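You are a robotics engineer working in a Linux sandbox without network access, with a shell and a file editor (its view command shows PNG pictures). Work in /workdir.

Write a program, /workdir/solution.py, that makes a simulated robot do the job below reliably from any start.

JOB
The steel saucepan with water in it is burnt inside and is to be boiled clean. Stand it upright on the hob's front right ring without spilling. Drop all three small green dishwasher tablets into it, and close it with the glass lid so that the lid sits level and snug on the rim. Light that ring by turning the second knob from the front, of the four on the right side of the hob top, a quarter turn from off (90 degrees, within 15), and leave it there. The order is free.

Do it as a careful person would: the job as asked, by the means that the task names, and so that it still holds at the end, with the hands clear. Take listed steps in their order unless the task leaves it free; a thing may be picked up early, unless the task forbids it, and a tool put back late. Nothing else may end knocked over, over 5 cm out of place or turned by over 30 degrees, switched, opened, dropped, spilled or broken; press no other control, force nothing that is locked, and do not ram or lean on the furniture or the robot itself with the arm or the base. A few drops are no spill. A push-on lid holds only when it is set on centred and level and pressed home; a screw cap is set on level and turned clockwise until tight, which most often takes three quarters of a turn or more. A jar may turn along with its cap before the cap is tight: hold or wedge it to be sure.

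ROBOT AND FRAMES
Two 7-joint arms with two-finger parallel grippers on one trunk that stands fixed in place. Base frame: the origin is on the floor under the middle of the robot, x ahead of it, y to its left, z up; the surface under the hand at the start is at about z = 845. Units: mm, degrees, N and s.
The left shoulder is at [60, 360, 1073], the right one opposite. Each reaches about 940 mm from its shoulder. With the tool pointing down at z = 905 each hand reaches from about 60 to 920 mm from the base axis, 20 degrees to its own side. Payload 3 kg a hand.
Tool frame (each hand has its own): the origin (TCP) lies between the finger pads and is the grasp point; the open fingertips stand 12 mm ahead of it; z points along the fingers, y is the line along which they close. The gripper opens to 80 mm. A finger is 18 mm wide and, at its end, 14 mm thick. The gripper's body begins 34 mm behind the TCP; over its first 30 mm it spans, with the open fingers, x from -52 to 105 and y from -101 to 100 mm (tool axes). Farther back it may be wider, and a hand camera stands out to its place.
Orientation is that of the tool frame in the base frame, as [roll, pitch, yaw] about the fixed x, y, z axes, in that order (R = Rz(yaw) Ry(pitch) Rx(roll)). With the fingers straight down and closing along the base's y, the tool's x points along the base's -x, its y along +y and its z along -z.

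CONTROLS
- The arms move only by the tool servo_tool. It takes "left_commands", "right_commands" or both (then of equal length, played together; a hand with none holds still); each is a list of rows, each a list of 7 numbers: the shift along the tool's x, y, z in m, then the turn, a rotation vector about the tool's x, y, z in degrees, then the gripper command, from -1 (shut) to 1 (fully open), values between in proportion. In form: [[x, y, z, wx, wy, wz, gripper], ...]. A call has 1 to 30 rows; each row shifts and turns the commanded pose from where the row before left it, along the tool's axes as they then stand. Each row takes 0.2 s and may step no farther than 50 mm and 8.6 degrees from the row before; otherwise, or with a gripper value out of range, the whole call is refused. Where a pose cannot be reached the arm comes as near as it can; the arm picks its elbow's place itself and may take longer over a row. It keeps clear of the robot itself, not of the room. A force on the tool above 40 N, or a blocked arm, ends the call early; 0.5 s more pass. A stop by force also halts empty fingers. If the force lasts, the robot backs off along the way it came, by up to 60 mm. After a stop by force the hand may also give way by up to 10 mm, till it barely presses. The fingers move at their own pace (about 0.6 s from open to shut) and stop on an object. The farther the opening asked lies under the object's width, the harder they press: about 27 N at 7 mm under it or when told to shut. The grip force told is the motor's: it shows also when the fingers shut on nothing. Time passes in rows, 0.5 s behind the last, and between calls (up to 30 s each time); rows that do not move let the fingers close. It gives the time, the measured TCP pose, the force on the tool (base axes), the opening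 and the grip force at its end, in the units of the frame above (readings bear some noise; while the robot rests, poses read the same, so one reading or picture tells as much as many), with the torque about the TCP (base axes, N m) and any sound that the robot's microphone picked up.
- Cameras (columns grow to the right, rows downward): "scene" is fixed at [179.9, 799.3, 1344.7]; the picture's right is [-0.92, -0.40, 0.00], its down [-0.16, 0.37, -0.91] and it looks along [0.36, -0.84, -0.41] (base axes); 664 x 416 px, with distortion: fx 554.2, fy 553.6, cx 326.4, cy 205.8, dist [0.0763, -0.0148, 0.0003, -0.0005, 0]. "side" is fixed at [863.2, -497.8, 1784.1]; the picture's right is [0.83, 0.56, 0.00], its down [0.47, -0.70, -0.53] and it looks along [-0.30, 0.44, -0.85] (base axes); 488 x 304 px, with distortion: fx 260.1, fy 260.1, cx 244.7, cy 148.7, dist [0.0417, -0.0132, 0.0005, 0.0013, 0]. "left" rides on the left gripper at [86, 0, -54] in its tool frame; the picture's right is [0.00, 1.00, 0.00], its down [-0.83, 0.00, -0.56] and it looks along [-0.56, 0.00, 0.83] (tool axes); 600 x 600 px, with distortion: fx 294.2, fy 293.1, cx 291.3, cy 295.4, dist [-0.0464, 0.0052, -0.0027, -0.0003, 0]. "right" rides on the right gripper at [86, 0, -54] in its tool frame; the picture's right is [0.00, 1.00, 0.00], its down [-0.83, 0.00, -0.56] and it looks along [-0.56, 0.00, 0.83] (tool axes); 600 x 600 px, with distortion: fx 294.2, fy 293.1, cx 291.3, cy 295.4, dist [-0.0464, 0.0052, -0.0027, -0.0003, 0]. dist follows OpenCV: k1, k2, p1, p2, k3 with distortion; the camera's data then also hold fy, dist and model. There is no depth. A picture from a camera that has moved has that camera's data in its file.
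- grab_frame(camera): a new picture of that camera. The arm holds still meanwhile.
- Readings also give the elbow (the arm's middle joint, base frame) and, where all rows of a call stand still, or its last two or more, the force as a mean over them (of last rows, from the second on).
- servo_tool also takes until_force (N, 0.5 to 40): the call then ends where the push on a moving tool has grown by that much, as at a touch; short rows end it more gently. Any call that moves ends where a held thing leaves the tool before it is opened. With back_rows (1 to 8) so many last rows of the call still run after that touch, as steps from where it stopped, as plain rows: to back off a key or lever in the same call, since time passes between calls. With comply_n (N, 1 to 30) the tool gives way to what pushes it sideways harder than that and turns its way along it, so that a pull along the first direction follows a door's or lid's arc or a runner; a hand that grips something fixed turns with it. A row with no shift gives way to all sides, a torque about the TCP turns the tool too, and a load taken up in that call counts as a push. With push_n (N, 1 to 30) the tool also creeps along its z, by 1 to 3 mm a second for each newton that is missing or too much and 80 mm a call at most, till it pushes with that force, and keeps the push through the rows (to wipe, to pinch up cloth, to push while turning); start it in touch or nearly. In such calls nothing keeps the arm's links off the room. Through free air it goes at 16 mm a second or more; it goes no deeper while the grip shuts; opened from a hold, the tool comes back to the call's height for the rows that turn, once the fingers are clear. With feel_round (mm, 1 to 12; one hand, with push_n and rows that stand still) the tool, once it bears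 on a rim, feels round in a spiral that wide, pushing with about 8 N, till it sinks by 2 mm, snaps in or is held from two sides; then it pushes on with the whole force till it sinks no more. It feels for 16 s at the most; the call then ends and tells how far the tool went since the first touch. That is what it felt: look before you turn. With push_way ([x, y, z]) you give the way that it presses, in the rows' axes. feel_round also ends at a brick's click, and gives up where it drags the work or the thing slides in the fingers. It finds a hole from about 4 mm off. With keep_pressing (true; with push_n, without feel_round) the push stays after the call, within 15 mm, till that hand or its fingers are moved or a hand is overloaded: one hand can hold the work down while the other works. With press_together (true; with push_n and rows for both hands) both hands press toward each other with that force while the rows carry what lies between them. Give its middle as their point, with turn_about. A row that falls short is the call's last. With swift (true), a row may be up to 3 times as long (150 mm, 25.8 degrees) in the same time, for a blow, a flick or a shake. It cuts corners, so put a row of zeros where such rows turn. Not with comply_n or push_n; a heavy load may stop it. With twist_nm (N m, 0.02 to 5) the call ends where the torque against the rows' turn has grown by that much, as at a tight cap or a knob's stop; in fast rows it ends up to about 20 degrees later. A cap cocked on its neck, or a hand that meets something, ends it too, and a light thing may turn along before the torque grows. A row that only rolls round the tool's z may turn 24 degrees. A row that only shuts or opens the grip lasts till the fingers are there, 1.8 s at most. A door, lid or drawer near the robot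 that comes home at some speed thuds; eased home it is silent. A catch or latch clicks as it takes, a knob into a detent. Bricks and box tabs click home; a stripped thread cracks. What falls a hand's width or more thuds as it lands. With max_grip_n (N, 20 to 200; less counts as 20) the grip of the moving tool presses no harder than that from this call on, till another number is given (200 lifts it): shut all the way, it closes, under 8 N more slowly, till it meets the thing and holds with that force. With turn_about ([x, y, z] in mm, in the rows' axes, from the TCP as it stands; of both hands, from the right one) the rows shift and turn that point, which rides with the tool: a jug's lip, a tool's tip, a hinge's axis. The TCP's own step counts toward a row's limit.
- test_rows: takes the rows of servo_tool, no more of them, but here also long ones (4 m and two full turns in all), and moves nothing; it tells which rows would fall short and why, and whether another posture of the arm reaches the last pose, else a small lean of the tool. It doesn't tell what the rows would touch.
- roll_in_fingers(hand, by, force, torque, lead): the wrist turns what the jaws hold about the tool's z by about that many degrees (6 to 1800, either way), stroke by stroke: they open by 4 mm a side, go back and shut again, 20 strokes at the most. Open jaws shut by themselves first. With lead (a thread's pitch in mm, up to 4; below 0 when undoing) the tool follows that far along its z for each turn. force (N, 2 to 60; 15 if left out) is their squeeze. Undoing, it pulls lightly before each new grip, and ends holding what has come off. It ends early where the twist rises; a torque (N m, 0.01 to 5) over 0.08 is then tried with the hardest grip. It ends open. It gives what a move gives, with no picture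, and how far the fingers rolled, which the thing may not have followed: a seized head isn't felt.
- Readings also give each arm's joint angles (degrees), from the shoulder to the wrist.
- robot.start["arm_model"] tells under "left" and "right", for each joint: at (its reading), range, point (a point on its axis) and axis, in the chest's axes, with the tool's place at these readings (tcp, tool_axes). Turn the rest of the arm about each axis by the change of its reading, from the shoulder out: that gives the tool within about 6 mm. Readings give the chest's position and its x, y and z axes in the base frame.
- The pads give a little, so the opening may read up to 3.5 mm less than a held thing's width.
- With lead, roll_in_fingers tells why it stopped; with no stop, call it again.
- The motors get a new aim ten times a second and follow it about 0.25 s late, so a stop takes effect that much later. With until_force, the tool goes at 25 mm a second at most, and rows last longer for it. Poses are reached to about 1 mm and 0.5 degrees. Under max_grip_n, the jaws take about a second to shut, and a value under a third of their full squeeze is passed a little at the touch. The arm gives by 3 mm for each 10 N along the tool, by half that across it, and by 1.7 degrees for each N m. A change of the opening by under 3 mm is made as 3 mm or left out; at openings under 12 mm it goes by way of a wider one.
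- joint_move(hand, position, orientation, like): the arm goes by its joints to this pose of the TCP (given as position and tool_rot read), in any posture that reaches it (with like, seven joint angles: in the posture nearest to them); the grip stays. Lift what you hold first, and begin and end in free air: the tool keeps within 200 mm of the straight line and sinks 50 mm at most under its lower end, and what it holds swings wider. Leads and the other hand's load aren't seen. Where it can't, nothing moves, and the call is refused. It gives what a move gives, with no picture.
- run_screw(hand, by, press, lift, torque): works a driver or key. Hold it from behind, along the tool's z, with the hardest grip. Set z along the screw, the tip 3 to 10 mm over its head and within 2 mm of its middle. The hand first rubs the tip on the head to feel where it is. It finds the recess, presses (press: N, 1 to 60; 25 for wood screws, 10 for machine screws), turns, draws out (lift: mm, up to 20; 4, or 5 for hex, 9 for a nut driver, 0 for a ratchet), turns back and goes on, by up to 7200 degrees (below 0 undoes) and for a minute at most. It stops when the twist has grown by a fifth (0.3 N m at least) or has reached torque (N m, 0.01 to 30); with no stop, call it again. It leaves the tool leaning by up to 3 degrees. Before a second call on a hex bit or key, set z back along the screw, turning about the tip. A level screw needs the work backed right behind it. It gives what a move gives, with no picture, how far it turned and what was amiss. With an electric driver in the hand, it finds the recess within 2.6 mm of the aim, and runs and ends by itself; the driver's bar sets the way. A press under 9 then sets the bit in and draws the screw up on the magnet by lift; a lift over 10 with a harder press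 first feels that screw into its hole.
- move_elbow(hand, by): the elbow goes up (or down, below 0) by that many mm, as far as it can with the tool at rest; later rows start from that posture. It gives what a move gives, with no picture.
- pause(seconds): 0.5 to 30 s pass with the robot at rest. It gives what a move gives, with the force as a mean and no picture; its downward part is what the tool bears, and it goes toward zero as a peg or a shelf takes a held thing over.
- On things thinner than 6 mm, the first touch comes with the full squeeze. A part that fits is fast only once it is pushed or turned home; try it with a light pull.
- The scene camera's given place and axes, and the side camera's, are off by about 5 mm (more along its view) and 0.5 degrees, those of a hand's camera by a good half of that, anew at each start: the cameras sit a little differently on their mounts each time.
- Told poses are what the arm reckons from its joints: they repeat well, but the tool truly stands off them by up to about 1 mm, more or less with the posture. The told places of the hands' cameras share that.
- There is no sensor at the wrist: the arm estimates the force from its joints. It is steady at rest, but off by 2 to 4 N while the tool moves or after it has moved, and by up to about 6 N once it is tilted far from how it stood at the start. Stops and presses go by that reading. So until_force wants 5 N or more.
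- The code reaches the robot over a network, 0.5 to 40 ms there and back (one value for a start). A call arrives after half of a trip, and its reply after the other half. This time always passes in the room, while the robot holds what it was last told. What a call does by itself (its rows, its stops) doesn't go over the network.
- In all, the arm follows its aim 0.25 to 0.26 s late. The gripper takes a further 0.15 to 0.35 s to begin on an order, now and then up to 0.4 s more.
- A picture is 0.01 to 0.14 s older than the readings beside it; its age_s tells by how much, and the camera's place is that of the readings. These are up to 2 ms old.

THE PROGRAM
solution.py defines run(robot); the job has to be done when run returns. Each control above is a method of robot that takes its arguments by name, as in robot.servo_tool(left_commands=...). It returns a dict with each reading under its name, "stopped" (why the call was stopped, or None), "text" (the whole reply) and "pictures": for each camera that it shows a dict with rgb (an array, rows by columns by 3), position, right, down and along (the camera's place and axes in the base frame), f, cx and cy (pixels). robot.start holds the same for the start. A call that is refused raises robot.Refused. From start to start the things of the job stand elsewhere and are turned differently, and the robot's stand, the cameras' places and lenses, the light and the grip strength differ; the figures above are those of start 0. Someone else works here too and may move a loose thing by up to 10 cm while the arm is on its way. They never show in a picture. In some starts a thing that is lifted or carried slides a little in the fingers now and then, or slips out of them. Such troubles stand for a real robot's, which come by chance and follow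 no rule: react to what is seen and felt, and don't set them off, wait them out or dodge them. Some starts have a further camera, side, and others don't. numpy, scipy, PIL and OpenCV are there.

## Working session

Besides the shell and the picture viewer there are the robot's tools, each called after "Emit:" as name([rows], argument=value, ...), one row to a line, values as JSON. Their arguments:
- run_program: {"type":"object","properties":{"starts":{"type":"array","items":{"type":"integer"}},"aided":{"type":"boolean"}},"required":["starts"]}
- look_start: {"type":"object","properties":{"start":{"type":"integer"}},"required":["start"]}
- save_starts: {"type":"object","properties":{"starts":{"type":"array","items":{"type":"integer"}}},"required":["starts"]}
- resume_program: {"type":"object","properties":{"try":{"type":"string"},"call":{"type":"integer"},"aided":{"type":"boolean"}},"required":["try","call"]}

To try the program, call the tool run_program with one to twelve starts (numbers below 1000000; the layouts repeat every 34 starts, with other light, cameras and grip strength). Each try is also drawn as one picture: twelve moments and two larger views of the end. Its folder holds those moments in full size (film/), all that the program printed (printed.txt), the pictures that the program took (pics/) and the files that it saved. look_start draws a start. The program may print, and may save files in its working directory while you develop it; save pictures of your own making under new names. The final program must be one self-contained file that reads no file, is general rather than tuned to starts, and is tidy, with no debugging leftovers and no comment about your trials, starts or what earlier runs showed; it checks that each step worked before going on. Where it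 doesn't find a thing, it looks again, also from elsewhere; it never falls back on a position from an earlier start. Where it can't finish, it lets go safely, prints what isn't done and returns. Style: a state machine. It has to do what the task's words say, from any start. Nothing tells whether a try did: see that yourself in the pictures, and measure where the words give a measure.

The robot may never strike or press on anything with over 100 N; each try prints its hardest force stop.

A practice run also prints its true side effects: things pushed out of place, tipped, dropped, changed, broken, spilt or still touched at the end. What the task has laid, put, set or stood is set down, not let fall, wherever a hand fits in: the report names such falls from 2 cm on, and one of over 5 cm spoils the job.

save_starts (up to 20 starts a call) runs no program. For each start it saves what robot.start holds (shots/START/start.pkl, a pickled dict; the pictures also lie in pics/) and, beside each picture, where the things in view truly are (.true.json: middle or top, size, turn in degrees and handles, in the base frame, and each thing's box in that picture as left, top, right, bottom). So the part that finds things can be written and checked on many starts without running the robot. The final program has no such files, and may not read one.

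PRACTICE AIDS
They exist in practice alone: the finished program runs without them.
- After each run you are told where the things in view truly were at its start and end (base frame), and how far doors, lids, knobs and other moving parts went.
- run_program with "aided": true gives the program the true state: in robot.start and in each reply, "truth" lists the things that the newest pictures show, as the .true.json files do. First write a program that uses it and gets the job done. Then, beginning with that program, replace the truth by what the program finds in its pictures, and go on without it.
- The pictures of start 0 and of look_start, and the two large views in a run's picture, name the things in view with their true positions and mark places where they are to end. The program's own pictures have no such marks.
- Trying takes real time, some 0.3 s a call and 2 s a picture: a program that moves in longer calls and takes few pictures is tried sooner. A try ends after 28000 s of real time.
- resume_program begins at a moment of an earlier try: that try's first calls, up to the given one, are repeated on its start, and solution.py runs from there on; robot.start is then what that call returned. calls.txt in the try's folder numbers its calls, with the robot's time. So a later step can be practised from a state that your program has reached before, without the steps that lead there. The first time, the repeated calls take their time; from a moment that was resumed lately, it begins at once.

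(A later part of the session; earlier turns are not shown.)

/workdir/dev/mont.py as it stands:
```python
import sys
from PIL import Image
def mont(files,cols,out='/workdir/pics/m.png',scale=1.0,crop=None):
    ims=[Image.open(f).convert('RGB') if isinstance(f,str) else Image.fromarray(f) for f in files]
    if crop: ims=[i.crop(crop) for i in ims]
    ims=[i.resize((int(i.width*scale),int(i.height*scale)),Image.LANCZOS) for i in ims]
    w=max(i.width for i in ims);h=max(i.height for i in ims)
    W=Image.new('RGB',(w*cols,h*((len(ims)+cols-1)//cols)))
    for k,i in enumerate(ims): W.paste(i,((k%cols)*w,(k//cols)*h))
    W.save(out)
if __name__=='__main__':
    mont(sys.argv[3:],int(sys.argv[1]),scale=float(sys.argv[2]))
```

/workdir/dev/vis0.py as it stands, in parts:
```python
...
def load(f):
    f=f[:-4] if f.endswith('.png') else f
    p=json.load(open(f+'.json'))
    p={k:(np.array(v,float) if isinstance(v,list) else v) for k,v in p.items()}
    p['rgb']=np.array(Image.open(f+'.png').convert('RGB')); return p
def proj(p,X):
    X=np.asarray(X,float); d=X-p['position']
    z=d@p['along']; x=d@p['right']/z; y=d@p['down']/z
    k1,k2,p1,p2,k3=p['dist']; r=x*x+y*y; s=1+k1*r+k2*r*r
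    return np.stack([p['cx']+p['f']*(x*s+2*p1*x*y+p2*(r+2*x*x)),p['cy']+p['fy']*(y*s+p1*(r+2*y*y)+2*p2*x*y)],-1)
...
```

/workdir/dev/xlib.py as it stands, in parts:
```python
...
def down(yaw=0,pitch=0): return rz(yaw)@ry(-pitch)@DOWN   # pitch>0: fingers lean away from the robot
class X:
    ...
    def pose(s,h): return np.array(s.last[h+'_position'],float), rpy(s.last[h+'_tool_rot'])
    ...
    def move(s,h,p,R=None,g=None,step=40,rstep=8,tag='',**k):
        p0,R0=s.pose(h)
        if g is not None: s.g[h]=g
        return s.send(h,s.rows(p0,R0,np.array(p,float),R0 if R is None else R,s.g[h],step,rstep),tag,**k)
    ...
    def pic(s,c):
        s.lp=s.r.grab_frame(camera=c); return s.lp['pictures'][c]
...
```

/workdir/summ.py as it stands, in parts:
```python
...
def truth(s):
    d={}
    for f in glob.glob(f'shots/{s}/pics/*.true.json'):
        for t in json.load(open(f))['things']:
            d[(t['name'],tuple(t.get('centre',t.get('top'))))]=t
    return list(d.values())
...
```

Emit:
resume_program(try="006_start0", call=32, aided=true)

```text
start 0: the program ran to its end; ended at 115 s after 66 calls; force stops 0; side effects: none; picture: runs/007_start0/film.png
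truly, at the start (base frame, mm): saucepan middle [566.0, -298.0, 894.0], turned -162.0 degrees; front right ring top [643.0, 297.0, 893.0], turned -90.0 degrees; dishwasher tablet middle [526.0, 8.0, 852.0], turned 148.0 degrees; dishwasher tablet middle [484.0, 164.0, 852.0], turned -61.0 degrees; dishwasher tablet middle [478.0, -75.0, 852.0], turned -178.0 degrees; saucepan lid middle [700.0, -21.0, 894.0], turned -90.0 degrees; front right hob knob middle [724.0, 124.0, 864.0], turned to 0.0 degrees (shut 0.0, open 160.0); hood visor middle [823.0, 369.0, 1523.0], slid to 0.0 (shut 0.0, open 140.0); medium burner cap middle [643.0, 297.0, 878.0], turned -90.0 degrees; front left hob knob middle [643.0, 124.0, 864.0], turned to 0.0 degrees (shut 0.0, open 160.0); steel trivet middle [701.0, -21.0, 855.0], turned -90.0 degrees; pan support middle [762.0, 298.0, 871.0], turned -90.0 degrees
truly, at the end (base frame, mm): saucepan middle [640.0, 215.0, 942.0], turned -92.0 degrees; front right ring top [643.0, 297.0, 893.0], turned -90.0 degrees; dishwasher tablet middle [526.0, 8.0, 852.0], turned 148.0 degrees; dishwasher tablet middle [647.0, 297.0, 905.0], turned 7.0 degrees; dishwasher tablet middle [478.0, -75.0, 852.0], turned -178.0 degrees; saucepan lid middle [628.0, 297.0, 1013.0], turned -90.0 degrees; front right hob knob middle [724.0, 124.0, 864.0], turned to 0.0 degrees (shut 0.0, open 160.0); medium burner cap middle [643.0, 297.0, 878.0], turned -90.0 degrees; pan support middle [762.0, 298.0, 871.0], turned -90.0 degrees; front left hob knob middle [643.0, 124.0, 864.0], turned to 0.0 degrees (shut 0.0, open 160.0); small burner cap middle [884.0, 301.0, 878.0], turned -90.0 degrees; large burner cap middle [641.0, 527.0, 878.0], turned -90.0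 degrees; back left hob knob middle [804.0, 124.0, 864.0], turned to 0.0 degrees (shut 0.0, open 160.0); pan support middle [762.0, 525.0, 871.0], turned -90.0 degrees; back right hob knob middle [884.0, 124.0, 864.0], turned to 0.0 degrees (shut 0.0, open 160.0); medium burner cap middle [881.0, 533.0, 878.0], turned -90.0 degrees
truly, parts that move: front right hob knob turns from 0 (shut) to 160 (open) degrees: 0 at the start, 0 to 0 on the way, 0 at the end; hood visor slides from 0 (shut) to 140 (open) mm: 0 at the start, 0 to 0 on the way, 0 at the end; front left hob knob turns from 0 (shut) to 160 (open) degrees: 0 at the start, 0 to 0 on the way, 0 at the end; top drawer slides from 0 (shut) to 475 (open) mm: 0 at the start, 0 to 0 on the way, 0 at the end; second drawer slides from 0 (shut) to 475 (open) mm: 0 at the start, 0 to 0 on the way, 0 at the end; back left hob knob turns from 0 (shut) to 160 (open) degrees: 0 at the start, 0 to 0 on the way, 0 at the end; back right hob knob turns from 0 (shut) to 160 (open) degrees: 0 at the start, 0 to 0 on the way, 0 at the end; oven mode dial turns from 0 (shut) to 200 (open) degrees: 0 at the start, 0 to 0 on the way, 0 at the end
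0], 0, [893.0, 991.0]), ([643.0, 297.0, 1011.0], 1, [980.0, 1041.0])]
l [642.8, 296.3, 1033.0] [-0.5, 0.0, 1.1] [-0.09, -0.09, -0.04] 80.0 
   LID [([639.0, 214.0, 942.0], 0, [893.0, 991.0]), ([642.0, 298.0, 1009.0], 0, [979.0, 1038.0])]
l [642.4, 298.5, 1032.3] [0.3, -0.4, 1.2] [0.19, 0.1, 0.09] 80.0 
l [642.4, 298.2, 1032.3] [0.6, -0.7, 1.2] [0.21, 0.15, -0.03] 40.5 
l [641.8, 298.6, 1074.9] [1.4, -0.3, -3.1] [-0.28, 0.08, -0.03] 40.5 
   LID [([639.0, 214.0, 942.0], 0, [893.0, 991.0]), ([642.0, 298.0, 1051.0], 0, [1022.0, 1081.0])]
   LID [([639.0, 214.0, 942.0], 0, [893.0, 991.0]), ([646.0, 297.0, 1052.0], 0, [1022.0, 1081.0])]
l [645.1, 297.0, 1035.8] [0.5, 1.3, -1.1] [-0.2, 0.01, 0.18] 40.5 stopped in row 11 (l
   LID [([639.0, 214.0, 942.0], 0, [893.0, 991.0]), ([646.0, 297.0, 1012.0], 2, [979.0, 1045.0])]
l [645.4, 296.2, 1035.3] [0.7, 0.4, 0.9] [-0.22, -0.07, -0.04] 80.0 
   LID [([639.0, 214.0, 942.0], 0, [893.0, 991.0]), ([646.0, 297.0, 1012.0], 2, [979.0, 1046.0])]
l [645.6, 296.9, 1034.8] [1.2, -0.4, 1.9] [-0.11, 0.13, -0.1] 80.0 
l [645.7, 297.2, 1034.6] [1.5, 0.0, 1.4] [0.07, 0.03, 0.07] 40.4 
l [644.4, 297.0, 1074.8] [1.3, -0.3, -3.5] [-0.16, 0.14, -0.2] 40.4 
   LID [([639.0, 214.0, 942.0], 0, [893.0, 991.0]), ([645.0, 297.0, 1052.0], 2, [1019.0, 1086.0])]
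   LID [([639.0, 214.0, 942.0], 0, [893.0, 991.0]), ([643.0, 305.0, 1053.0], 2, [1019.0, 1086.0])]
l [641.9, 303.9, 1038.2] [1.3, -0.7, -1.9] [-0.1, 0.09, -0.05] 40.4 stopped in row 10 (l
   LID [([640.0, 215.0, 942.0], 0, [893.0, 991.0]), ([642.0, 304.0, 1016.0], 1, [985.0, 1046.0])]
l [641.6, 304.9, 1038.3] [0.9, 0.2, 0.3] [-0.13, 0.01, -0.06] 80.0 
   LID [([640.0, 215.0, 942.0], 0, [893.0, 991.0]), ([642.0, 302.0, 1012.0], 2, [979.0, 1045.0])]
l [642.0, 300.8, 1034.7] [1.0, 0.5, 1.2] [-0.14, 0.08, 0.12] 80.0 
l [642.0, 301.0, 1034.8] [0.8, 0.6, 1.1] [-0.12, 0.07, 0.13] 40.4 
l [642.0, 300.4, 1074.8] [1.3, 1.1, -3.1] [-0.37, 0.15, 0.01] 40.4 
   LID [([640.0, 215.0, 942.0], 0, [893.0, 991.0]), ([642.0, 302.0, 1052.0], 2, [1019.0, 1085.0])]
   LID [([640.0, 215.0, 942.0], 0, [893.0, 991.0]), ([630.0, 298.0, 1052.0], 2, [1019.0, 1085.0])]
l [630.9, 296.3, 1038.1] [0.9, 0.3, -2.4] [-0.16, -0.04, -0.14] 40.4 stopped in row 10 (l
   LID [([640.0, 215.0, 942.0], 0, [893.0, 991.0]), ([628.0, 297.0, 1015.0], 7, [973.0, 1057.0])]
l [629.5, 296.8, 1038.3] [0.3, 0.3, 0.0] [-0.05, -0.1, -0.01] 80.0 
   LID [([640.0, 215.0, 942.0], 0, [893.0, 991.0]), ([628.0, 297.0, 1013.0], 7, [972.0, 1054.0])]
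```

```bash
cd /workdir; d=$(ls -d runs/* | tail -1); head -16 $d/printed.txt | cut -c1-650; ls $d/pics/*.png | wc -l; python3 dev/mont.py 5 0.55 $(ls $d/pics/*left.png | grep -v '/000_' | head -20)
```

```text
l [484.5, 164.0, 867.9] [0.7, 0.4, 2.0] [0.01, -0.03, 0.01] 55.9 stopped in row 5 (le
l [484.4, 164.0, 868.0] [0.4, -0.3, 1.0] [0.02, -0.05, 0.03] 34.9 
l [641.3, 295.8, 968.3] [0.2, -0.6, 0.8] [-0.04, -0.18, 0.0] 34.9 
l [642.3, 296.2, 967.9] [-0.1, -0.6, 0.9] [-0.15, -0.09, -0.1] 39.9 
right_elbow: [-31.0, -364.1, 1386.9]
left joints allow a turn about the tool's z of: [220.0, -110.0]
chest position: [0.1, -0.0, 1073.1]
chest axes: [[1.0, 0.0, 0.0], [0.0, 1.0, 0.0], [0.0, 0.0, 1.0]]
[{'name': 'dishwasher tablet', 'centre': [526.0, 8.0, 852.0], 'size': [26.0, 36.0, 14.0], 'yaw': 148.0, 'tilt': 0, 'foot_top_z': [845.0, 859.0]}, {'name': 'dishwasher tablet', 'centre': [647.0, 297.0, 905.0], 'size': [26.0, 36.0, 14.0], 'yaw': 6.0, 'tilt': 0, 'foot_top_z': [898.0, 912.0]}, {'name': 'dishwasher tablet', 'centre': [478.0, -75.0, 852.0], 'size': [26.0, 36.0, 14.0], 'yaw': -178.0, 'tilt': 0, 'foot_top_z': [845.0, 859.0]}]
l [700.7, -21.1, 916.5] [1.0, -0.8, 2.7] [-0.08, 0.0, 0.15] 80.0 
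l [700.1, -21.1, 916.3] [1.3, -0.5, 2.0] [-0.2, 0.01, 0.0] 40.4 
l [699.7, -20.8, 1074.7] [1.0, -0.6, -2.8] [0.02, -0.06, -0.04] 40.4 
   LID [([639.0, 214.0, 942.0], 0, [893.0, 991.0]), ([700.0, -21.0, 1052.0], 0, [1023.0, 1082.0])]
   LID [([639.0, 214.0, 942.0], 0, [893.0, 991.0]), ([642.0, 297.0, 1053.0], 0, [1023.0, 1082.0])]
l [642.4, 297.3, 1032.8] [-0.1, 0.9, -1.2] [-0.11, 0.02, -0.03] 40.4 stopped in row 10 (l
   LID [([639.0, 214.0, 942.0], 0, [893.0, 991.0]), ([643.0, 297.0, 1011.0], 1, [980.0, 1041.0])]
22
```

View /workdir/pics/m.png

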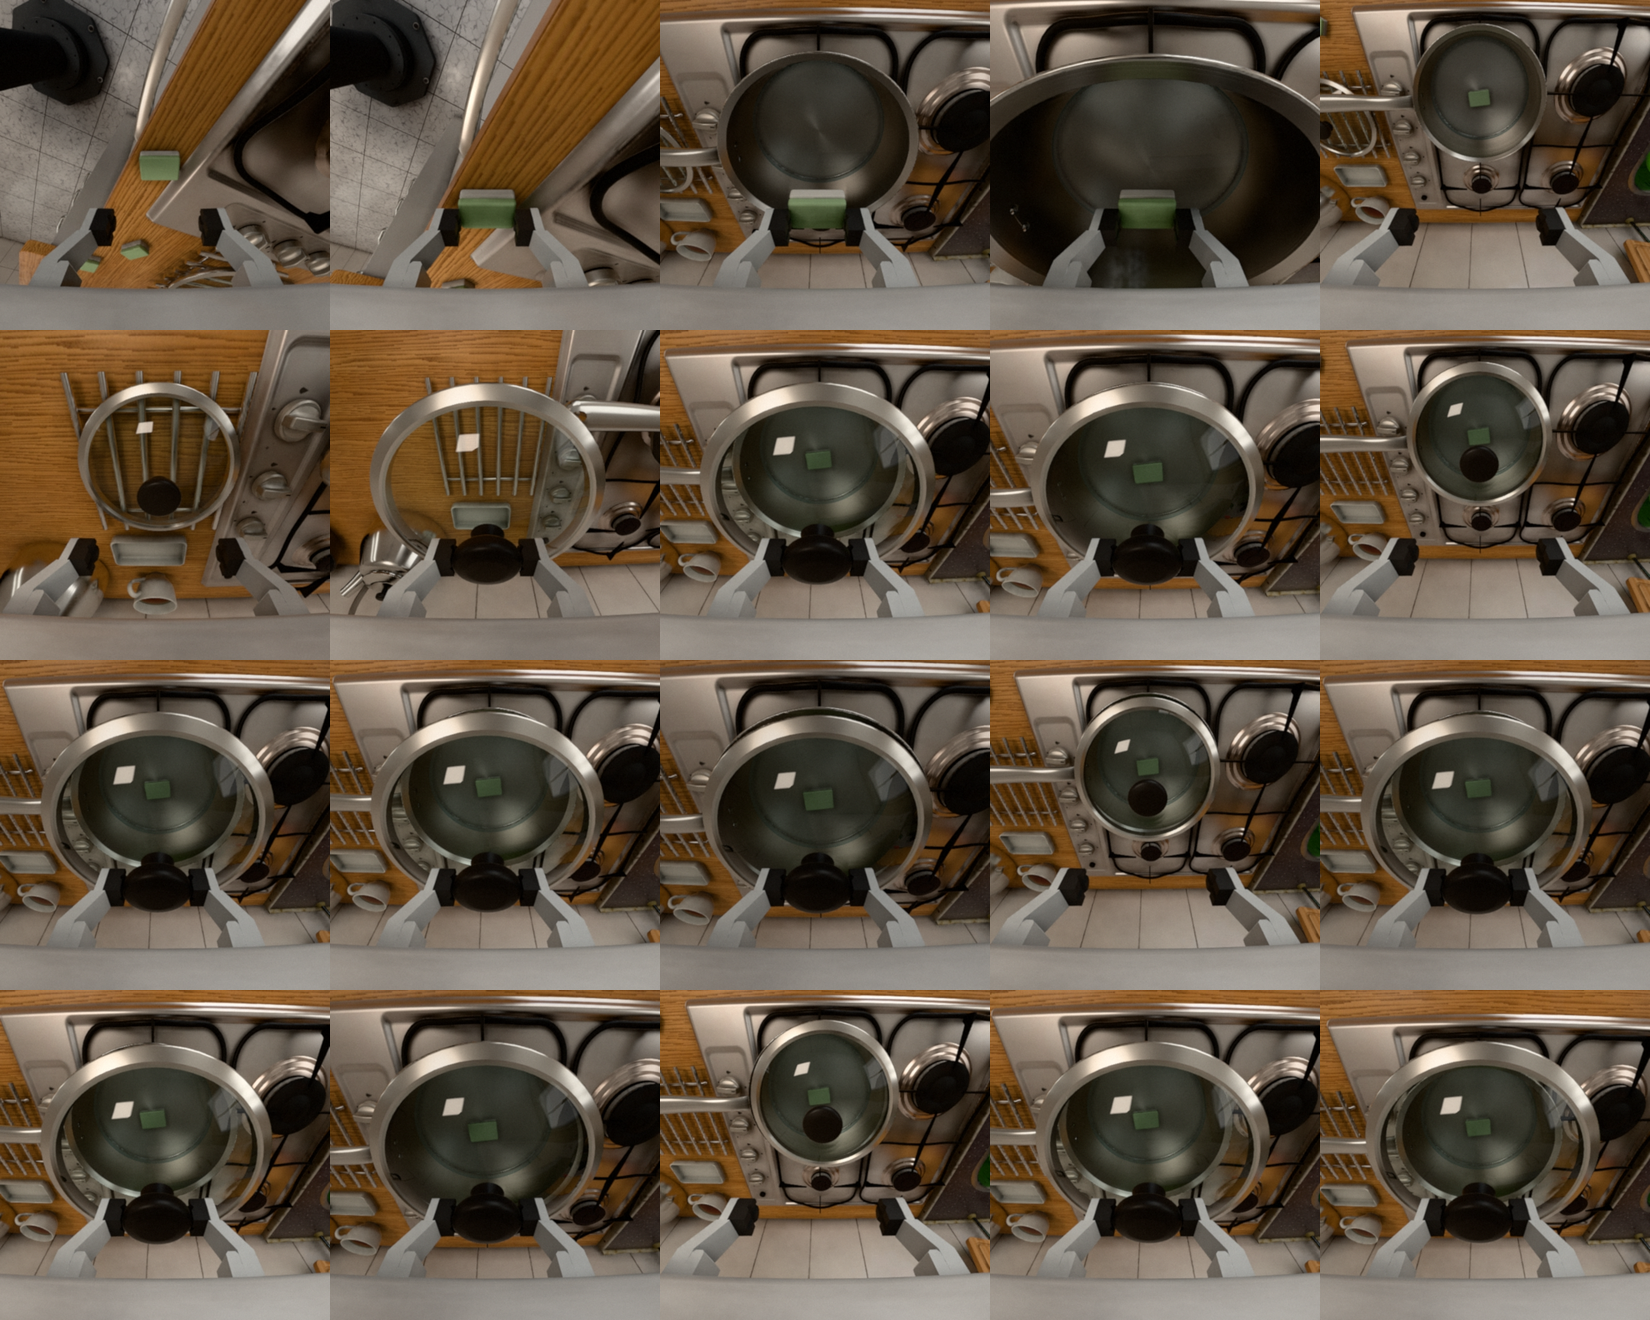

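```bash
cd /workdir/dev; cat > e5.py <<'E'
def run(robot):
    x=X(robot); x.show=lambda *a:None
    def at(h,cam,yaw,lean):
        R=down(yaw,lean); p=np.array(cam,float)-R@[86,0,-54]
        x.move(h,p,R,step=50,rstep=8.5)
        if np.linalg.norm(x.pose(h)[0]-p)>3: print('short',h,cam,x.pose(h)[0]-p)
    at('left',(500,300,1230),0,-10); x.pic('left')
    at('right',(440,-150,1230),0,-10); x.pic('right')
    at('right',(500,-560,1230),40,-10); x.pic('right')
    at('right',(700,-380,1230),150,-10); x.pic('right')
    at('right',(500,-560,1230),40,-10)
    at('left',(600,130,1200),-110,-10); x.pic('left')
E
cat xlib.py e5.py > ../solution.py
```

```text
(no output)
```

Emit:
run_program(starts=[2,9,12,14,19,25])

```text
start 2: the program ran to its end; ended at 16 s after 11 calls; force stops 0; side effects: none; picture: runs/008_start2/film.png
truly, at the start (base frame, mm): saucepan middle [454.0, -314.0, 894.0], turned -85.0 degrees; front right ring top [593.0, 347.0, 893.0], turned -90.0 degrees; dishwasher tablet middle [515.0, -29.0, 852.0], turned -40.0 degrees; dishwasher tablet middle [672.0, -131.0, 852.0], turned 171.0 degrees; dishwasher tablet middle [358.0, -98.0, 852.0], turned 41.0 degrees; saucepan lid middle [650.0, 29.0, 894.0], turned -90.0 degrees; front right hob knob middle [674.0, 174.0, 864.0], turned to 0.0 degrees (shut 0.0, open 160.0); front left hob knob middle [593.0, 174.0, 864.0], turned to 0.0 degrees (shut 0.0, open 160.0); medium burner cap middle [593.0, 347.0, 878.0], turned -90.0 degrees; steel trivet middle [651.0, 29.0, 855.0], turned -90.0 degrees; back left hob knob middle [754.0, 174.0, 864.0], turned to 0.0 degrees (shut 0.0, open 160.0); pan support middle [712.0, 348.0, 871.0], turned -90.0 degrees; back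 right hob knob middle [834.0, 174.0, 864.0], turned to 0.0 degrees (shut 0.0, open 160.0); kettle lid middle [904.0, -185.0, 982.0], turned 110.0 degrees; mug middle [640.0, -560.0, 892.0], turned -120.0 degrees; small burner cap middle [834.0, 351.0, 878.0], turned -90.0 degrees
truly, at the end (base frame, mm): saucepan middle [454.0, -314.0, 894.0], turned -85.0 degrees; front right ring top [593.0, 347.0, 893.0], turned -90.0 degrees; dishwasher tablet middle [515.0, -29.0, 852.0], turned -40.0 degrees; dishwasher tablet middle [672.0, -131.0, 852.0], turned 171.0 degrees; dishwasher tablet middle [358.0, -98.0, 852.0], turned 41.0 degrees; saucepan lid middle [650.0, 29.0, 894.0], turned -90.0 degrees; front right hob knob middle [674.0, 174.0, 864.0], turned to 0.0 degrees (shut 0.0, open 160.0); steel trivet middle [651.0, 29.0, 855.0], turned -90.0 degrees; mug middle [640.0, -560.0, 892.0], turned -120.0 degrees; front left hob knob middle [593.0, 174.0, 864.0], turned to 0.0 degrees (shut 0.0, open 160.0); back left hob knob middle [754.0, 174.0, 864.0], turned to 0.0 degrees (shut 0.0, open 160.0); cereal bowl middle [650.0, -730.0, 879.0], turned -90.0 degrees; tablet tub middle [815.0, 10.0, 855.0], turned -90.0 degrees; medium burner cap middle [593.0, 347.0, 878.0], turned -90.0 degrees; back right hob knob middle [834.0, 174.0, 864.0], turned to 0.0 degrees (shut 0.0, open 160.0); pan support middle [712.0, 348.0, 871.0], turned -90.0 degrees
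truly, parts that move: front right hob knob turns from 0 (shut) to 160 (open) degrees: 0 at the start, 0 to 0 on the way, 0 at the end; front left hob knob turns from 0 (shut) to 160 (open) degrees: 0 at the start, 0 to 0 on the way, 0 at the end; back left hob knob turns from 0 (shut) to 160 (open) degrees: 0 at the start, 0 to 0 on the way, 0 at the end; back right hob knob turns from 0 (shut) to 160 (open) degrees: 0 at the start, 0 to 0 on the way, 0 at the end

start 9: the program ran to its end; ended at 16 s after 11 calls; force stops 0; side effects: none; picture: runs/008_start9/film.png
truly, at the start (base frame, mm): saucepan middle [531.0, -388.0, 894.0], turned -13.0 degrees; front right ring top [593.0, 297.0, 893.0], turned -90.0 degrees; dishwasher tablet middle [470.0, 52.0, 852.0], turned -157.0 degrees; dishwasher tablet middle [436.0, -88.0, 852.0], turned 15.0 degrees; dishwasher tablet middle [335.0, -171.0, 852.0], turned -6.0 degrees; saucepan lid middle [650.0, -21.0, 894.0], turned -90.0 degrees; front right hob knob middle [674.0, 124.0, 864.0], turned to 0.0 degrees (shut 0.0, open 160.0); front left hob knob middle [593.0, 124.0, 864.0], turned to 0.0 degrees (shut 0.0, open 160.0); medium burner cap middle [593.0, 297.0, 878.0], turned -90.0 degrees; steel trivet middle [651.0, -21.0, 855.0], turned -90.0 degrees; back left hob knob middle [754.0, 124.0, 864.0], turned to 0.0 degrees (shut 0.0, open 160.0); pan support middle [712.0, 298.0, 871.0], turned -90.0 degrees; mug middle [640.0, -610.0, 892.0], turned -120.0 degrees; back right hob knob middle [834.0, 124.0, 864.0], turned to 0.0 degrees (shut 0.0, open 160.0); small burner cap middle [834.0, 301.0, 878.0], turned -90.0 degrees; kettle lid middle [904.0, -234.0, 982.0], turned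 110.0 degrees
truly, at the end (base frame, mm): saucepan middle [531.0, -388.0, 894.0], turned -13.0 degrees; front right ring top [593.0, 297.0, 893.0], turned -90.0 degrees; dishwasher tablet middle [470.0, 52.0, 852.0], turned -157.0 degrees; dishwasher tablet middle [436.0, -88.0, 852.0], turned 15.0 degrees; dishwasher tablet middle [335.0, -171.0, 852.0], turned -6.0 degrees; saucepan lid middle [650.0, -21.0, 894.0], turned -90.0 degrees; front right hob knob middle [674.0, 124.0, 864.0], turned to 0.0 degrees (shut 0.0, open 160.0); front left hob knob middle [593.0, 124.0, 864.0], turned to 0.0 degrees (shut 0.0, open 160.0); steel trivet middle [651.0, -21.0, 855.0], turned -90.0 degrees; mug middle [640.0, -610.0, 892.0], turned -120.0 degrees; back left hob knob middle [754.0, 124.0, 864.0], turned to 0.0 degrees (shut 0.0, open 160.0); medium burner cap middle [593.0, 297.0, 878.0], turned -90.0 degrees; back right hob knob middle [834.0, 124.0, 864.0], turned to 0.0 degrees (shut 0.0, open 160.0); pan support middle [712.0, 298.0, 871.0], turned -90.0 degrees; tablet tub middle [815.0, -40.0, 855.0], turned -90.0 degrees; cereal bowl middle [650.0, -780.0, 879.0], turned -90.0 degrees
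truly, parts that move: front right hob knob turns from 0 (shut) to 160 (open) degrees: 0 at the start, 0 to 0 on the way, 0 at the end; front left hob knob turns from 0 (shut) to 160 (open) degrees: 0 at the start, 0 to 0 on the way, 0 at the end; back left hob knob turns from 0 (shut) to 160 (open) degrees: 0 at the start, 0 to 0 on the way, 0 at the end; back right hob knob turns from 0 (shut) to 160 (open) degrees: 0 at the start, 0 to 0 on the way, 0 at the end; hood visor slides from 0 (shut) to 140 (open) mm: 0 at the start, 0 to 0 on the way, 0 at the end

start 12: the program ran to its end; ended at 17 s after 11 calls; force stops 0; side effects: none; picture: runs/008_start12/film.png
truly, at the start (base frame, mm): saucepan middle [525.0, -363.0, 894.0], turned 90.0 degrees; front right ring top [593.0, 247.0, 893.0], turned -90.0 degrees; dishwasher tablet middle [397.0, -222.0, 852.0], turned 143.0 degrees; dishwasher tablet middle [441.0, -32.0, 852.0], turned 86.0 degrees; dishwasher tablet middle [402.0, -340.0, 852.0], turned -11.0 degrees; saucepan lid middle [650.0, -71.0, 894.0], turned -90.0 degrees; front right hob knob middle [674.0, 74.0, 864.0], turned to 0.0 degrees (shut 0.0, open 160.0); front left hob knob middle [593.0, 74.0, 864.0], turned to 0.0 degrees (shut 0.0, open 160.0); steel trivet middle [651.0, -71.0, 855.0], turned -90.0 degrees; mug middle [640.0, -660.0, 892.0], turned -120.0 degrees; medium burner cap middle [593.0, 247.0, 878.0], turned -90.0 degrees
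truly, at the end (base frame, mm): saucepan middle [525.0, -363.0, 894.0], turned 90.0 degrees; front right ring top [593.0, 247.0, 893.0], turned -90.0 degrees; dishwasher tablet middle [397.0, -222.0, 852.0], turned 143.0 degrees; dishwasher tablet middle [441.0, -32.0, 852.0], turned 86.0 degrees; dishwasher tablet middle [402.0, -340.0, 852.0], turned -11.0 degrees; saucepan lid middle [650.0, -71.0, 894.0], turned -90.0 degrees; front right hob knob middle [674.0, 74.0, 864.0], turned to 0.0 degrees (shut 0.0, open 160.0); front left hob knob middle [593.0, 74.0, 864.0], turned to 0.0 degrees (shut 0.0, open 160.0); steel trivet middle [651.0, -71.0, 855.0], turned -90.0 degrees; medium burner cap middle [593.0, 247.0, 878.0], turned -90.0 degrees; mug middle [640.0, -660.0, 892.0], turned -120.0 degrees; back left hob knob middle [754.0, 74.0, 864.0], turned to 0.0 degrees (shut 0.0, open 160.0); pan support middle [712.0, 248.0, 871.0], turned -90.0 degrees; back right hob knob middle [834.0, 74.0, 864.0], turned to 0.0 degrees (shut 0.0, open 160.0); tablet tub middle [815.0, -90.0, 855.0], turned -90.0 degrees; small burner cap middle [834.0, 251.0, 878.0], turned -90.0 degrees
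truly, parts that move: front right hob knob turns from 0 (shut) to 160 (open) degrees: 0 at the start, 0 to 0 on the way, 0 at the end; front left hob knob turns from 0 (shut) to 160 (open) degrees: 0 at the start, 0 to 0 on the way, 0 at the end; back left hob knob turns from 0 (shut) to 160 (open) degrees: 0 at the start, 0 to 0 on the way, 0 at the end; oven temperature dial turns from 0 (shut) to 260 (open) degrees: 0 at the start, 0 to 0 on the way, 0 at the end; back right hob knob turns from 0 (shut) to 160 (open) degrees: 0 at the start, 0 to 0 on the way, 0 at the end

start 14: the program ran to its end; ended at 17 s after 11 calls; force stops 0; side effects: none; picture: runs/008_start14/film.png
truly, at the start (base frame, mm): saucepan middle [507.0, -387.0, 894.0], turned -2.0 degrees; front right ring top [593.0, 297.0, 893.0], turned -90.0 degrees; dishwasher tablet middle [511.0, -132.0, 852.0], turned 80.0 degrees; dishwasher tablet middle [547.0, -246.0, 852.0], turned -114.0 degrees; dishwasher tablet middle [695.0, -190.0, 852.0], turned 99.0 degrees; saucepan lid middle [650.0, -21.0, 894.0], turned -90.0 degrees; front right hob knob middle [674.0, 124.0, 864.0], turned to 0.0 degrees (shut 0.0, open 160.0); front left hob knob middle [593.0, 124.0, 864.0], turned to 0.0 degrees (shut 0.0, open 160.0); mug middle [640.0, -610.0, 892.0], turned -120.0 degrees; steel trivet middle [651.0, -21.0, 855.0], turned -90.0 degrees; back left hob knob middle [754.0, 124.0, 864.0], turned to 0.0 degrees (shut 0.0, open 160.0); medium burner cap middle [593.0, 297.0, 878.0], turned -90.0 degrees; top drawer middle [558.0, -410.0, 737.0], slid to 0.0 (shut 0.0, open 475.0)
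truly, at the end (base frame, mm): saucepan middle [507.0, -387.0, 894.0], turned -2.0 degrees; front right ring top [593.0, 297.0, 893.0], turned -90.0 degrees; dishwasher tablet middle [511.0, -132.0, 852.0], turned 80.0 degrees; dishwasher tablet middle [547.0, -246.0, 852.0], turned -114.0 degrees; dishwasher tablet middle [695.0, -190.0, 852.0], turned 99.0 degrees; saucepan lid middle [650.0, -21.0, 894.0], turned -90.0 degrees; front right hob knob middle [674.0, 124.0, 864.0], turned to 0.0 degrees (shut 0.0, open 160.0); front left hob knob middle [593.0, 124.0, 864.0], turned to 0.0 degrees (shut 0.0, open 160.0); steel trivet middle [651.0, -21.0, 855.0], turned -90.0 degrees; mug middle [640.0, -610.0, 892.0], turned -120.0 degrees; back left hob knob middle [754.0, 124.0, 864.0], turned to 0.0 degrees (shut 0.0, open 160.0); medium burner cap middle [593.0, 297.0, 878.0], turned -90.0 degrees; back right hob knob middle [834.0, 124.0, 864.0], turned to 0.0 degrees (shut 0.0, open 160.0); pan support middle [712.0, 298.0, 871.0], turned -90.0 degrees; tablet tub middle [815.0, -40.0, 855.0], turned -90.0 degrees; cereal bowl middle [650.0, -780.0, 879.0], turned -90.0 degrees
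truly, parts that move: front right hob knob turns from 0 (shut) to 160 (open) degrees: 0 at the start, 0 to 0 on the way, 0 at the end; front left hob knob turns from 0 (shut) to 160 (open) degrees: 0 at the start, 0 to 0 on the way, 0 at the end; back left hob knob turns from 0 (shut) to 160 (open) degrees: 0 at the start, 0 to 0 on the way, 0 at the end; top drawer slides from 0 (shut) to 475 (open) mm: 0 at the start, 0 to 0 on the way, 0 at the end; back right hob knob turns from 0 (shut) to 160 (open) degrees: 0 at the start, 0 to 0 on the way, 0 at the end

start 19: the program ran to its end; ended at 15 s after 11 calls; force stops 0; side effects: none; picture: runs/008_start19/film.png
truly, at the start (base frame, mm): saucepan middle [569.0, -273.0, 894.0], turned 174.0 degrees; front right ring top [643.0, 347.0, 893.0], turned -90.0 degrees; dishwasher tablet middle [550.0, -86.0, 852.0], turned 93.0 degrees; dishwasher tablet middle [612.0, -114.0, 852.0], turned 74.0 degrees; dishwasher tablet middle [390.0, -107.0, 852.0], turned 162.0 degrees; saucepan lid middle [700.0, 29.0, 894.0], turned -90.0 degrees; front right hob knob middle [724.0, 174.0, 864.0], turned to 0.0 degrees (shut 0.0, open 160.0); front left hob knob middle [643.0, 174.0, 864.0], turned to 0.0 degrees (shut 0.0, open 160.0); medium burner cap middle [643.0, 347.0, 878.0], turned -90.0 degrees; mug middle [690.0, -560.0, 892.0], turned -120.0 degrees
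truly, at the end (base frame, mm): saucepan middle [569.0, -273.0, 894.0], turned 174.0 degrees; front right ring top [643.0, 347.0, 893.0], turned -90.0 degrees; dishwasher tablet middle [550.0, -86.0, 852.0], turned 93.0 degrees; dishwasher tablet middle [612.0, -114.0, 852.0], turned 74.0 degrees; dishwasher tablet middle [390.0, -107.0, 852.0], turned 162.0 degrees; saucepan lid middle [700.0, 29.0, 894.0], turned -90.0 degrees; front right hob knob middle [724.0, 174.0, 864.0], turned to 0.0 degrees (shut 0.0, open 160.0); front left hob knob middle [643.0, 174.0, 864.0], turned to 0.0 degrees (shut 0.0, open 160.0); steel trivet middle [701.0, 29.0, 855.0], turned -90.0 degrees; mug middle [690.0, -560.0, 892.0], turned -120.0 degrees; back left hob knob middle [804.0, 174.0, 864.0], turned to 0.0 degrees (shut 0.0, open 160.0); cereal bowl middle [700.0, -730.0, 879.0], turned -90.0 degrees; medium burner cap middle [643.0, 347.0, 878.0], turned -90.0 degrees; tablet tub middle [865.0, 10.0, 855.0], turned -90.0 degrees; back right hob knob middle [884.0, 174.0, 864.0], turned to 0.0 degrees (shut 0.0, open 160.0); pan support middle [762.0, 348.0, 871.0], turned -90.0 degrees
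truly, parts that move: front right hob knob turns from 0 (shut) to 160 (open) degrees: 0 at the start, 0 to 0 on the way, 0 at the end; front left hob knob turns from 0 (shut) to 160 (open) degrees: 0 at the start, 0 to 0 on the way, 0 at the end; back left hob knob turns from 0 (shut) to 160 (open) degrees: 0 at the start, 0 to 0 on the way, 0 at the end; oven temperature dial turns from 0 (shut) to 260 (open) degrees: 0 at the start, 0 to 0 on the way, 0 at the end; back right hob knob turns from 0 (shut) to 160 (open) degrees: 0 at the start, 0 to 0 on the way, 0 at the end

start 25: the program ran to its end; ended at 15 s after 11 calls; force stops 0; side effects: none; picture: runs/008_start25/film.png
truly, at the start (base frame, mm): saucepan middle [550.0, -383.0, 894.0], turned -90.0 degrees; front right ring top [543.0, 247.0, 893.0], turned -90.0 degrees; dishwasher tablet middle [416.0, 4.0, 852.0], turned 25.0 degrees; dishwasher tablet middle [382.0, -252.0, 852.0], turned 124.0 degrees; dishwasher tablet middle [416.0, -317.0, 852.0], turned -161.0 degrees; saucepan lid middle [600.0, -71.0, 894.0], turned -90.0 degrees; front right hob knob middle [624.0, 74.0, 864.0], turned to 0.0 degrees (shut 0.0, open 160.0); back left hob knob middle [704.0, 74.0, 864.0], turned to 0.0 degrees (shut 0.0, open 160.0); front left hob knob middle [543.0, 74.0, 864.0], turned to 0.0 degrees (shut 0.0, open 160.0); steel trivet middle [601.0, -71.0, 855.0], turned -90.0 degrees; back right hob knob middle [784.0, 74.0, 864.0], turned to 0.0 degrees (shut 0.0, open 160.0); pan support middle [662.0, 248.0, 871.0], turned -90.0 degrees; medium burner cap middle [543.0, 247.0, 878.0], turned -90.0 degrees; tablet tub middle [765.0, -90.0, 855.0], turned -90.0 degrees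; ignition button middle [850.0, 74.0, 859.0], slid to -0.0 (shut 0.0, open 3.0); small burner cap middle [784.0, 251.0, 878.0], turned -90.0 degrees
truly, at the end (base frame, mm): saucepan middle [550.0, -383.0, 894.0], turned -90.0 degrees; front right ring top [543.0, 247.0, 893.0], turned -90.0 degrees; dishwasher tablet middle [416.0, 4.0, 852.0], turned 25.0 degrees; dishwasher tablet middle [382.0, -252.0, 852.0], turned 124.0 degrees; dishwasher tablet middle [416.0, -317.0, 852.0], turned -161.0 degrees; saucepan lid middle [600.0, -71.0, 894.0], turned -90.0 degrees; front right hob knob middle [624.0, 74.0, 864.0], turned to 0.0 degrees (shut 0.0, open 160.0); front left hob knob middle [543.0, 74.0, 864.0], turned to 0.0 degrees (shut 0.0, open 160.0); back left hob knob middle [704.0, 74.0, 864.0], turned to 0.0 degrees (shut 0.0, open 160.0); steel trivet middle [601.0, -71.0, 855.0], turned -90.0 degrees; mug middle [590.0, -660.0, 892.0], turned -120.0 degrees; medium burner cap middle [543.0, 247.0, 878.0], turned -90.0 degrees; pan support middle [662.0, 248.0, 871.0], turned -90.0 degrees; back right hob knob middle [784.0, 74.0, 864.0], turned to 0.0 degrees (shut 0.0, open 160.0); tablet tub middle [765.0, -90.0, 855.0], turned -90.0 degrees; small burner cap middle [784.0, 251.0, 878.0], turned -90.0 degrees
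truly, parts that move: front right hob knob turns from 0 (shut) to 160 (open) degrees: 0 at the start, 0 to 0 on the way, 0 at the end; back left hob knob turns from 0 (shut) to 160 (open) degrees: 0 at the start, 0 to 0 on the way, 0 at the end; front left hob knob turns from 0 (shut) to 160 (open) degrees: 0 at the start, 0 to 0 on the way, 0 at the end; back right hob knob turns from 0 (shut) to 160 (open) degrees: 0 at the start, 0 to 0 on the way, 0 at the end; ignition button slides from 0 (shut) to 3 (open) mm: -0 at the start, -0 to -0 on the way, -0 at the end
```

```bash
cd /workdir; ls runs; python3 dev/mont.py 5 0.6 $(ls runs/*_start9/pics/*.png runs/*_start12/pics/*.png| grep -v '/000_')
```

```text
003_start0
004_start0
005_start0
006_start0
007_start0
008_start12
008_start14
008_start19
008_start2
008_start25
008_start9
```

View /workdir/pics/m.png

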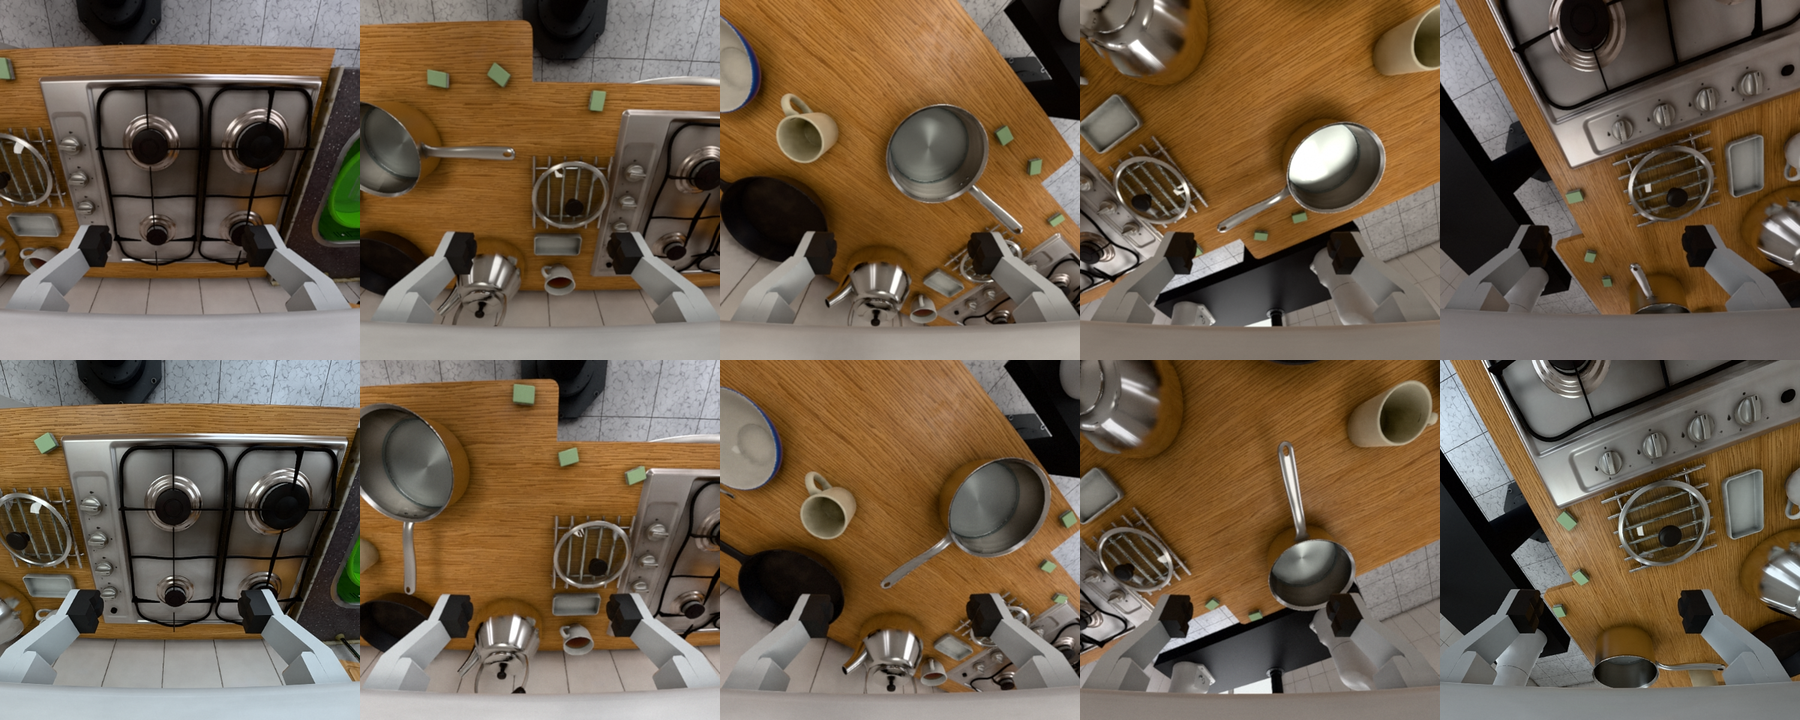

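```bash
cd /workdir/dev; cat > t.py <<'E'
import sys; sys.path.insert(0,'..')
import os; os.chdir('..')
from vis0 import *; from summ import truth
np.set_printoptions(precision=2,suppress=True,linewidth=200)
def ch(px): 
    px=np.asarray(px,float).reshape(-1,3)+4; return np.median(np.c_[np.log(px[:,0]/px[:,1]),np.log(px[:,1]/px[:,2]),px.mean(1)/100],0)
def at(p,X):
    u=proj(p,np.array(X,float)).round().astype(int)
    if not(3<u[0]<596 and 3<u[1]<370): return None
    return ch(p['rgb'][u[1]-2:u[1]+3,u[0]-2:u[0]+3])
R={k:[] for k in('wood','tab','finger','steel','cap','knob','water','handle')}
for s in range(34):
    T=truth(s); g=lambda n:[t for t in T if t['name']==n]
    ring=np.array(g('front right ring')[0]['top'])
    for c in('left','right'):
        p=load(f'shots/{s}/pics/000_{c}'); im=p['rgb'].astype(float)+4
        m=np.log(im[...,0]/im[...,2])>0.8
        R['wood'].append(ch(p['rgb'][m])); R['finger'].append(ch(np.r_[p['rgb'][460:475,75:95].reshape(-1,3),p['rgb'][460:475,490:510].reshape(-1,3)]))
        pan=g('saucepan')[0]; a=np.radians(pan['yaw']); u=np.array([np.cos(a),np.sin(a),0])
        for k,L in dict(tab=[np.array(t['centre'])+[0,0,7] for t in g('dishwasher tablet')],steel=[ring+[-70,-60,-40],ring+[-70,-173,-40]],cap=[ring+[12,12,-11]],knob=[np.array(g('saucepan lid')[0]['handles'][0])],water=[np.array(pan['centre'])-83*u+[0,0,20]],handle=[pan['handles'][0]]).items():
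            for X in L:
                v=at(p,X)
                if v is not None: R[k].append(v)
for k,v in R.items():
    v=np.array(v); print(k,len(v),'min',v.min(0),'p10',np.percentile(v,10,0),'med',np.median(v,0),'p90',np.percentile(v,90,0),'max',v.max(0))
E
python3 t.py
```

```text
wood 68 min [0.28 0.58 0.5 ] p10 [0.37 0.63 0.68] med [0.4  0.79 0.84] p90 [0.44 0.88 1.12] max [0.51 0.94 1.37]
tab 135 min [-0.27  0.18  0.79] p10 [-0.19  0.24  1.15] med [-0.14  0.27  1.42] p90 [-0.1   0.32  1.7 ] max [-0.04  0.37  2.07]
finger 68 min [-0.13 -0.07  0.83] p10 [-0.04 -0.03  1.06] med [0.   0.   1.38] p90 [0.03 0.03 1.7 ] max [0.11 0.05 2.21]
steel 83 min [0.   0.01 0.69] p10 [0.05 0.03 0.86] med [0.08 0.06 1.12] p90 [0.14 0.11 1.51] max [0.23 0.16 1.73]
cap 34 min [ 0.18 -0.06  0.09] p10 [0.22 0.   0.12] med [0.34 0.11 0.15] p90 [0.41 0.22 0.21] max [0.51 0.44 0.29]
knob 67 min [0.04 0.04 0.09] p10 [0.2  0.15 0.13] med [0.3  0.25 0.17] p90 [0.37 0.41 0.26] max [0.51 0.69 0.34]
water 36 min [-0.15 -0.05  0.72] p10 [-0.04  0.02  0.81] med [0.   0.05 1.04] p90 [0.05 0.08 1.4 ] max [0.09 0.1  1.61]
handle 31 min [-0.1  -0.04  0.86] p10 [0.02 0.04 0.96] med [0.05 0.06 1.18] p90 [0.1  0.1  1.68] max [0.16 0.12 1.81]
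```

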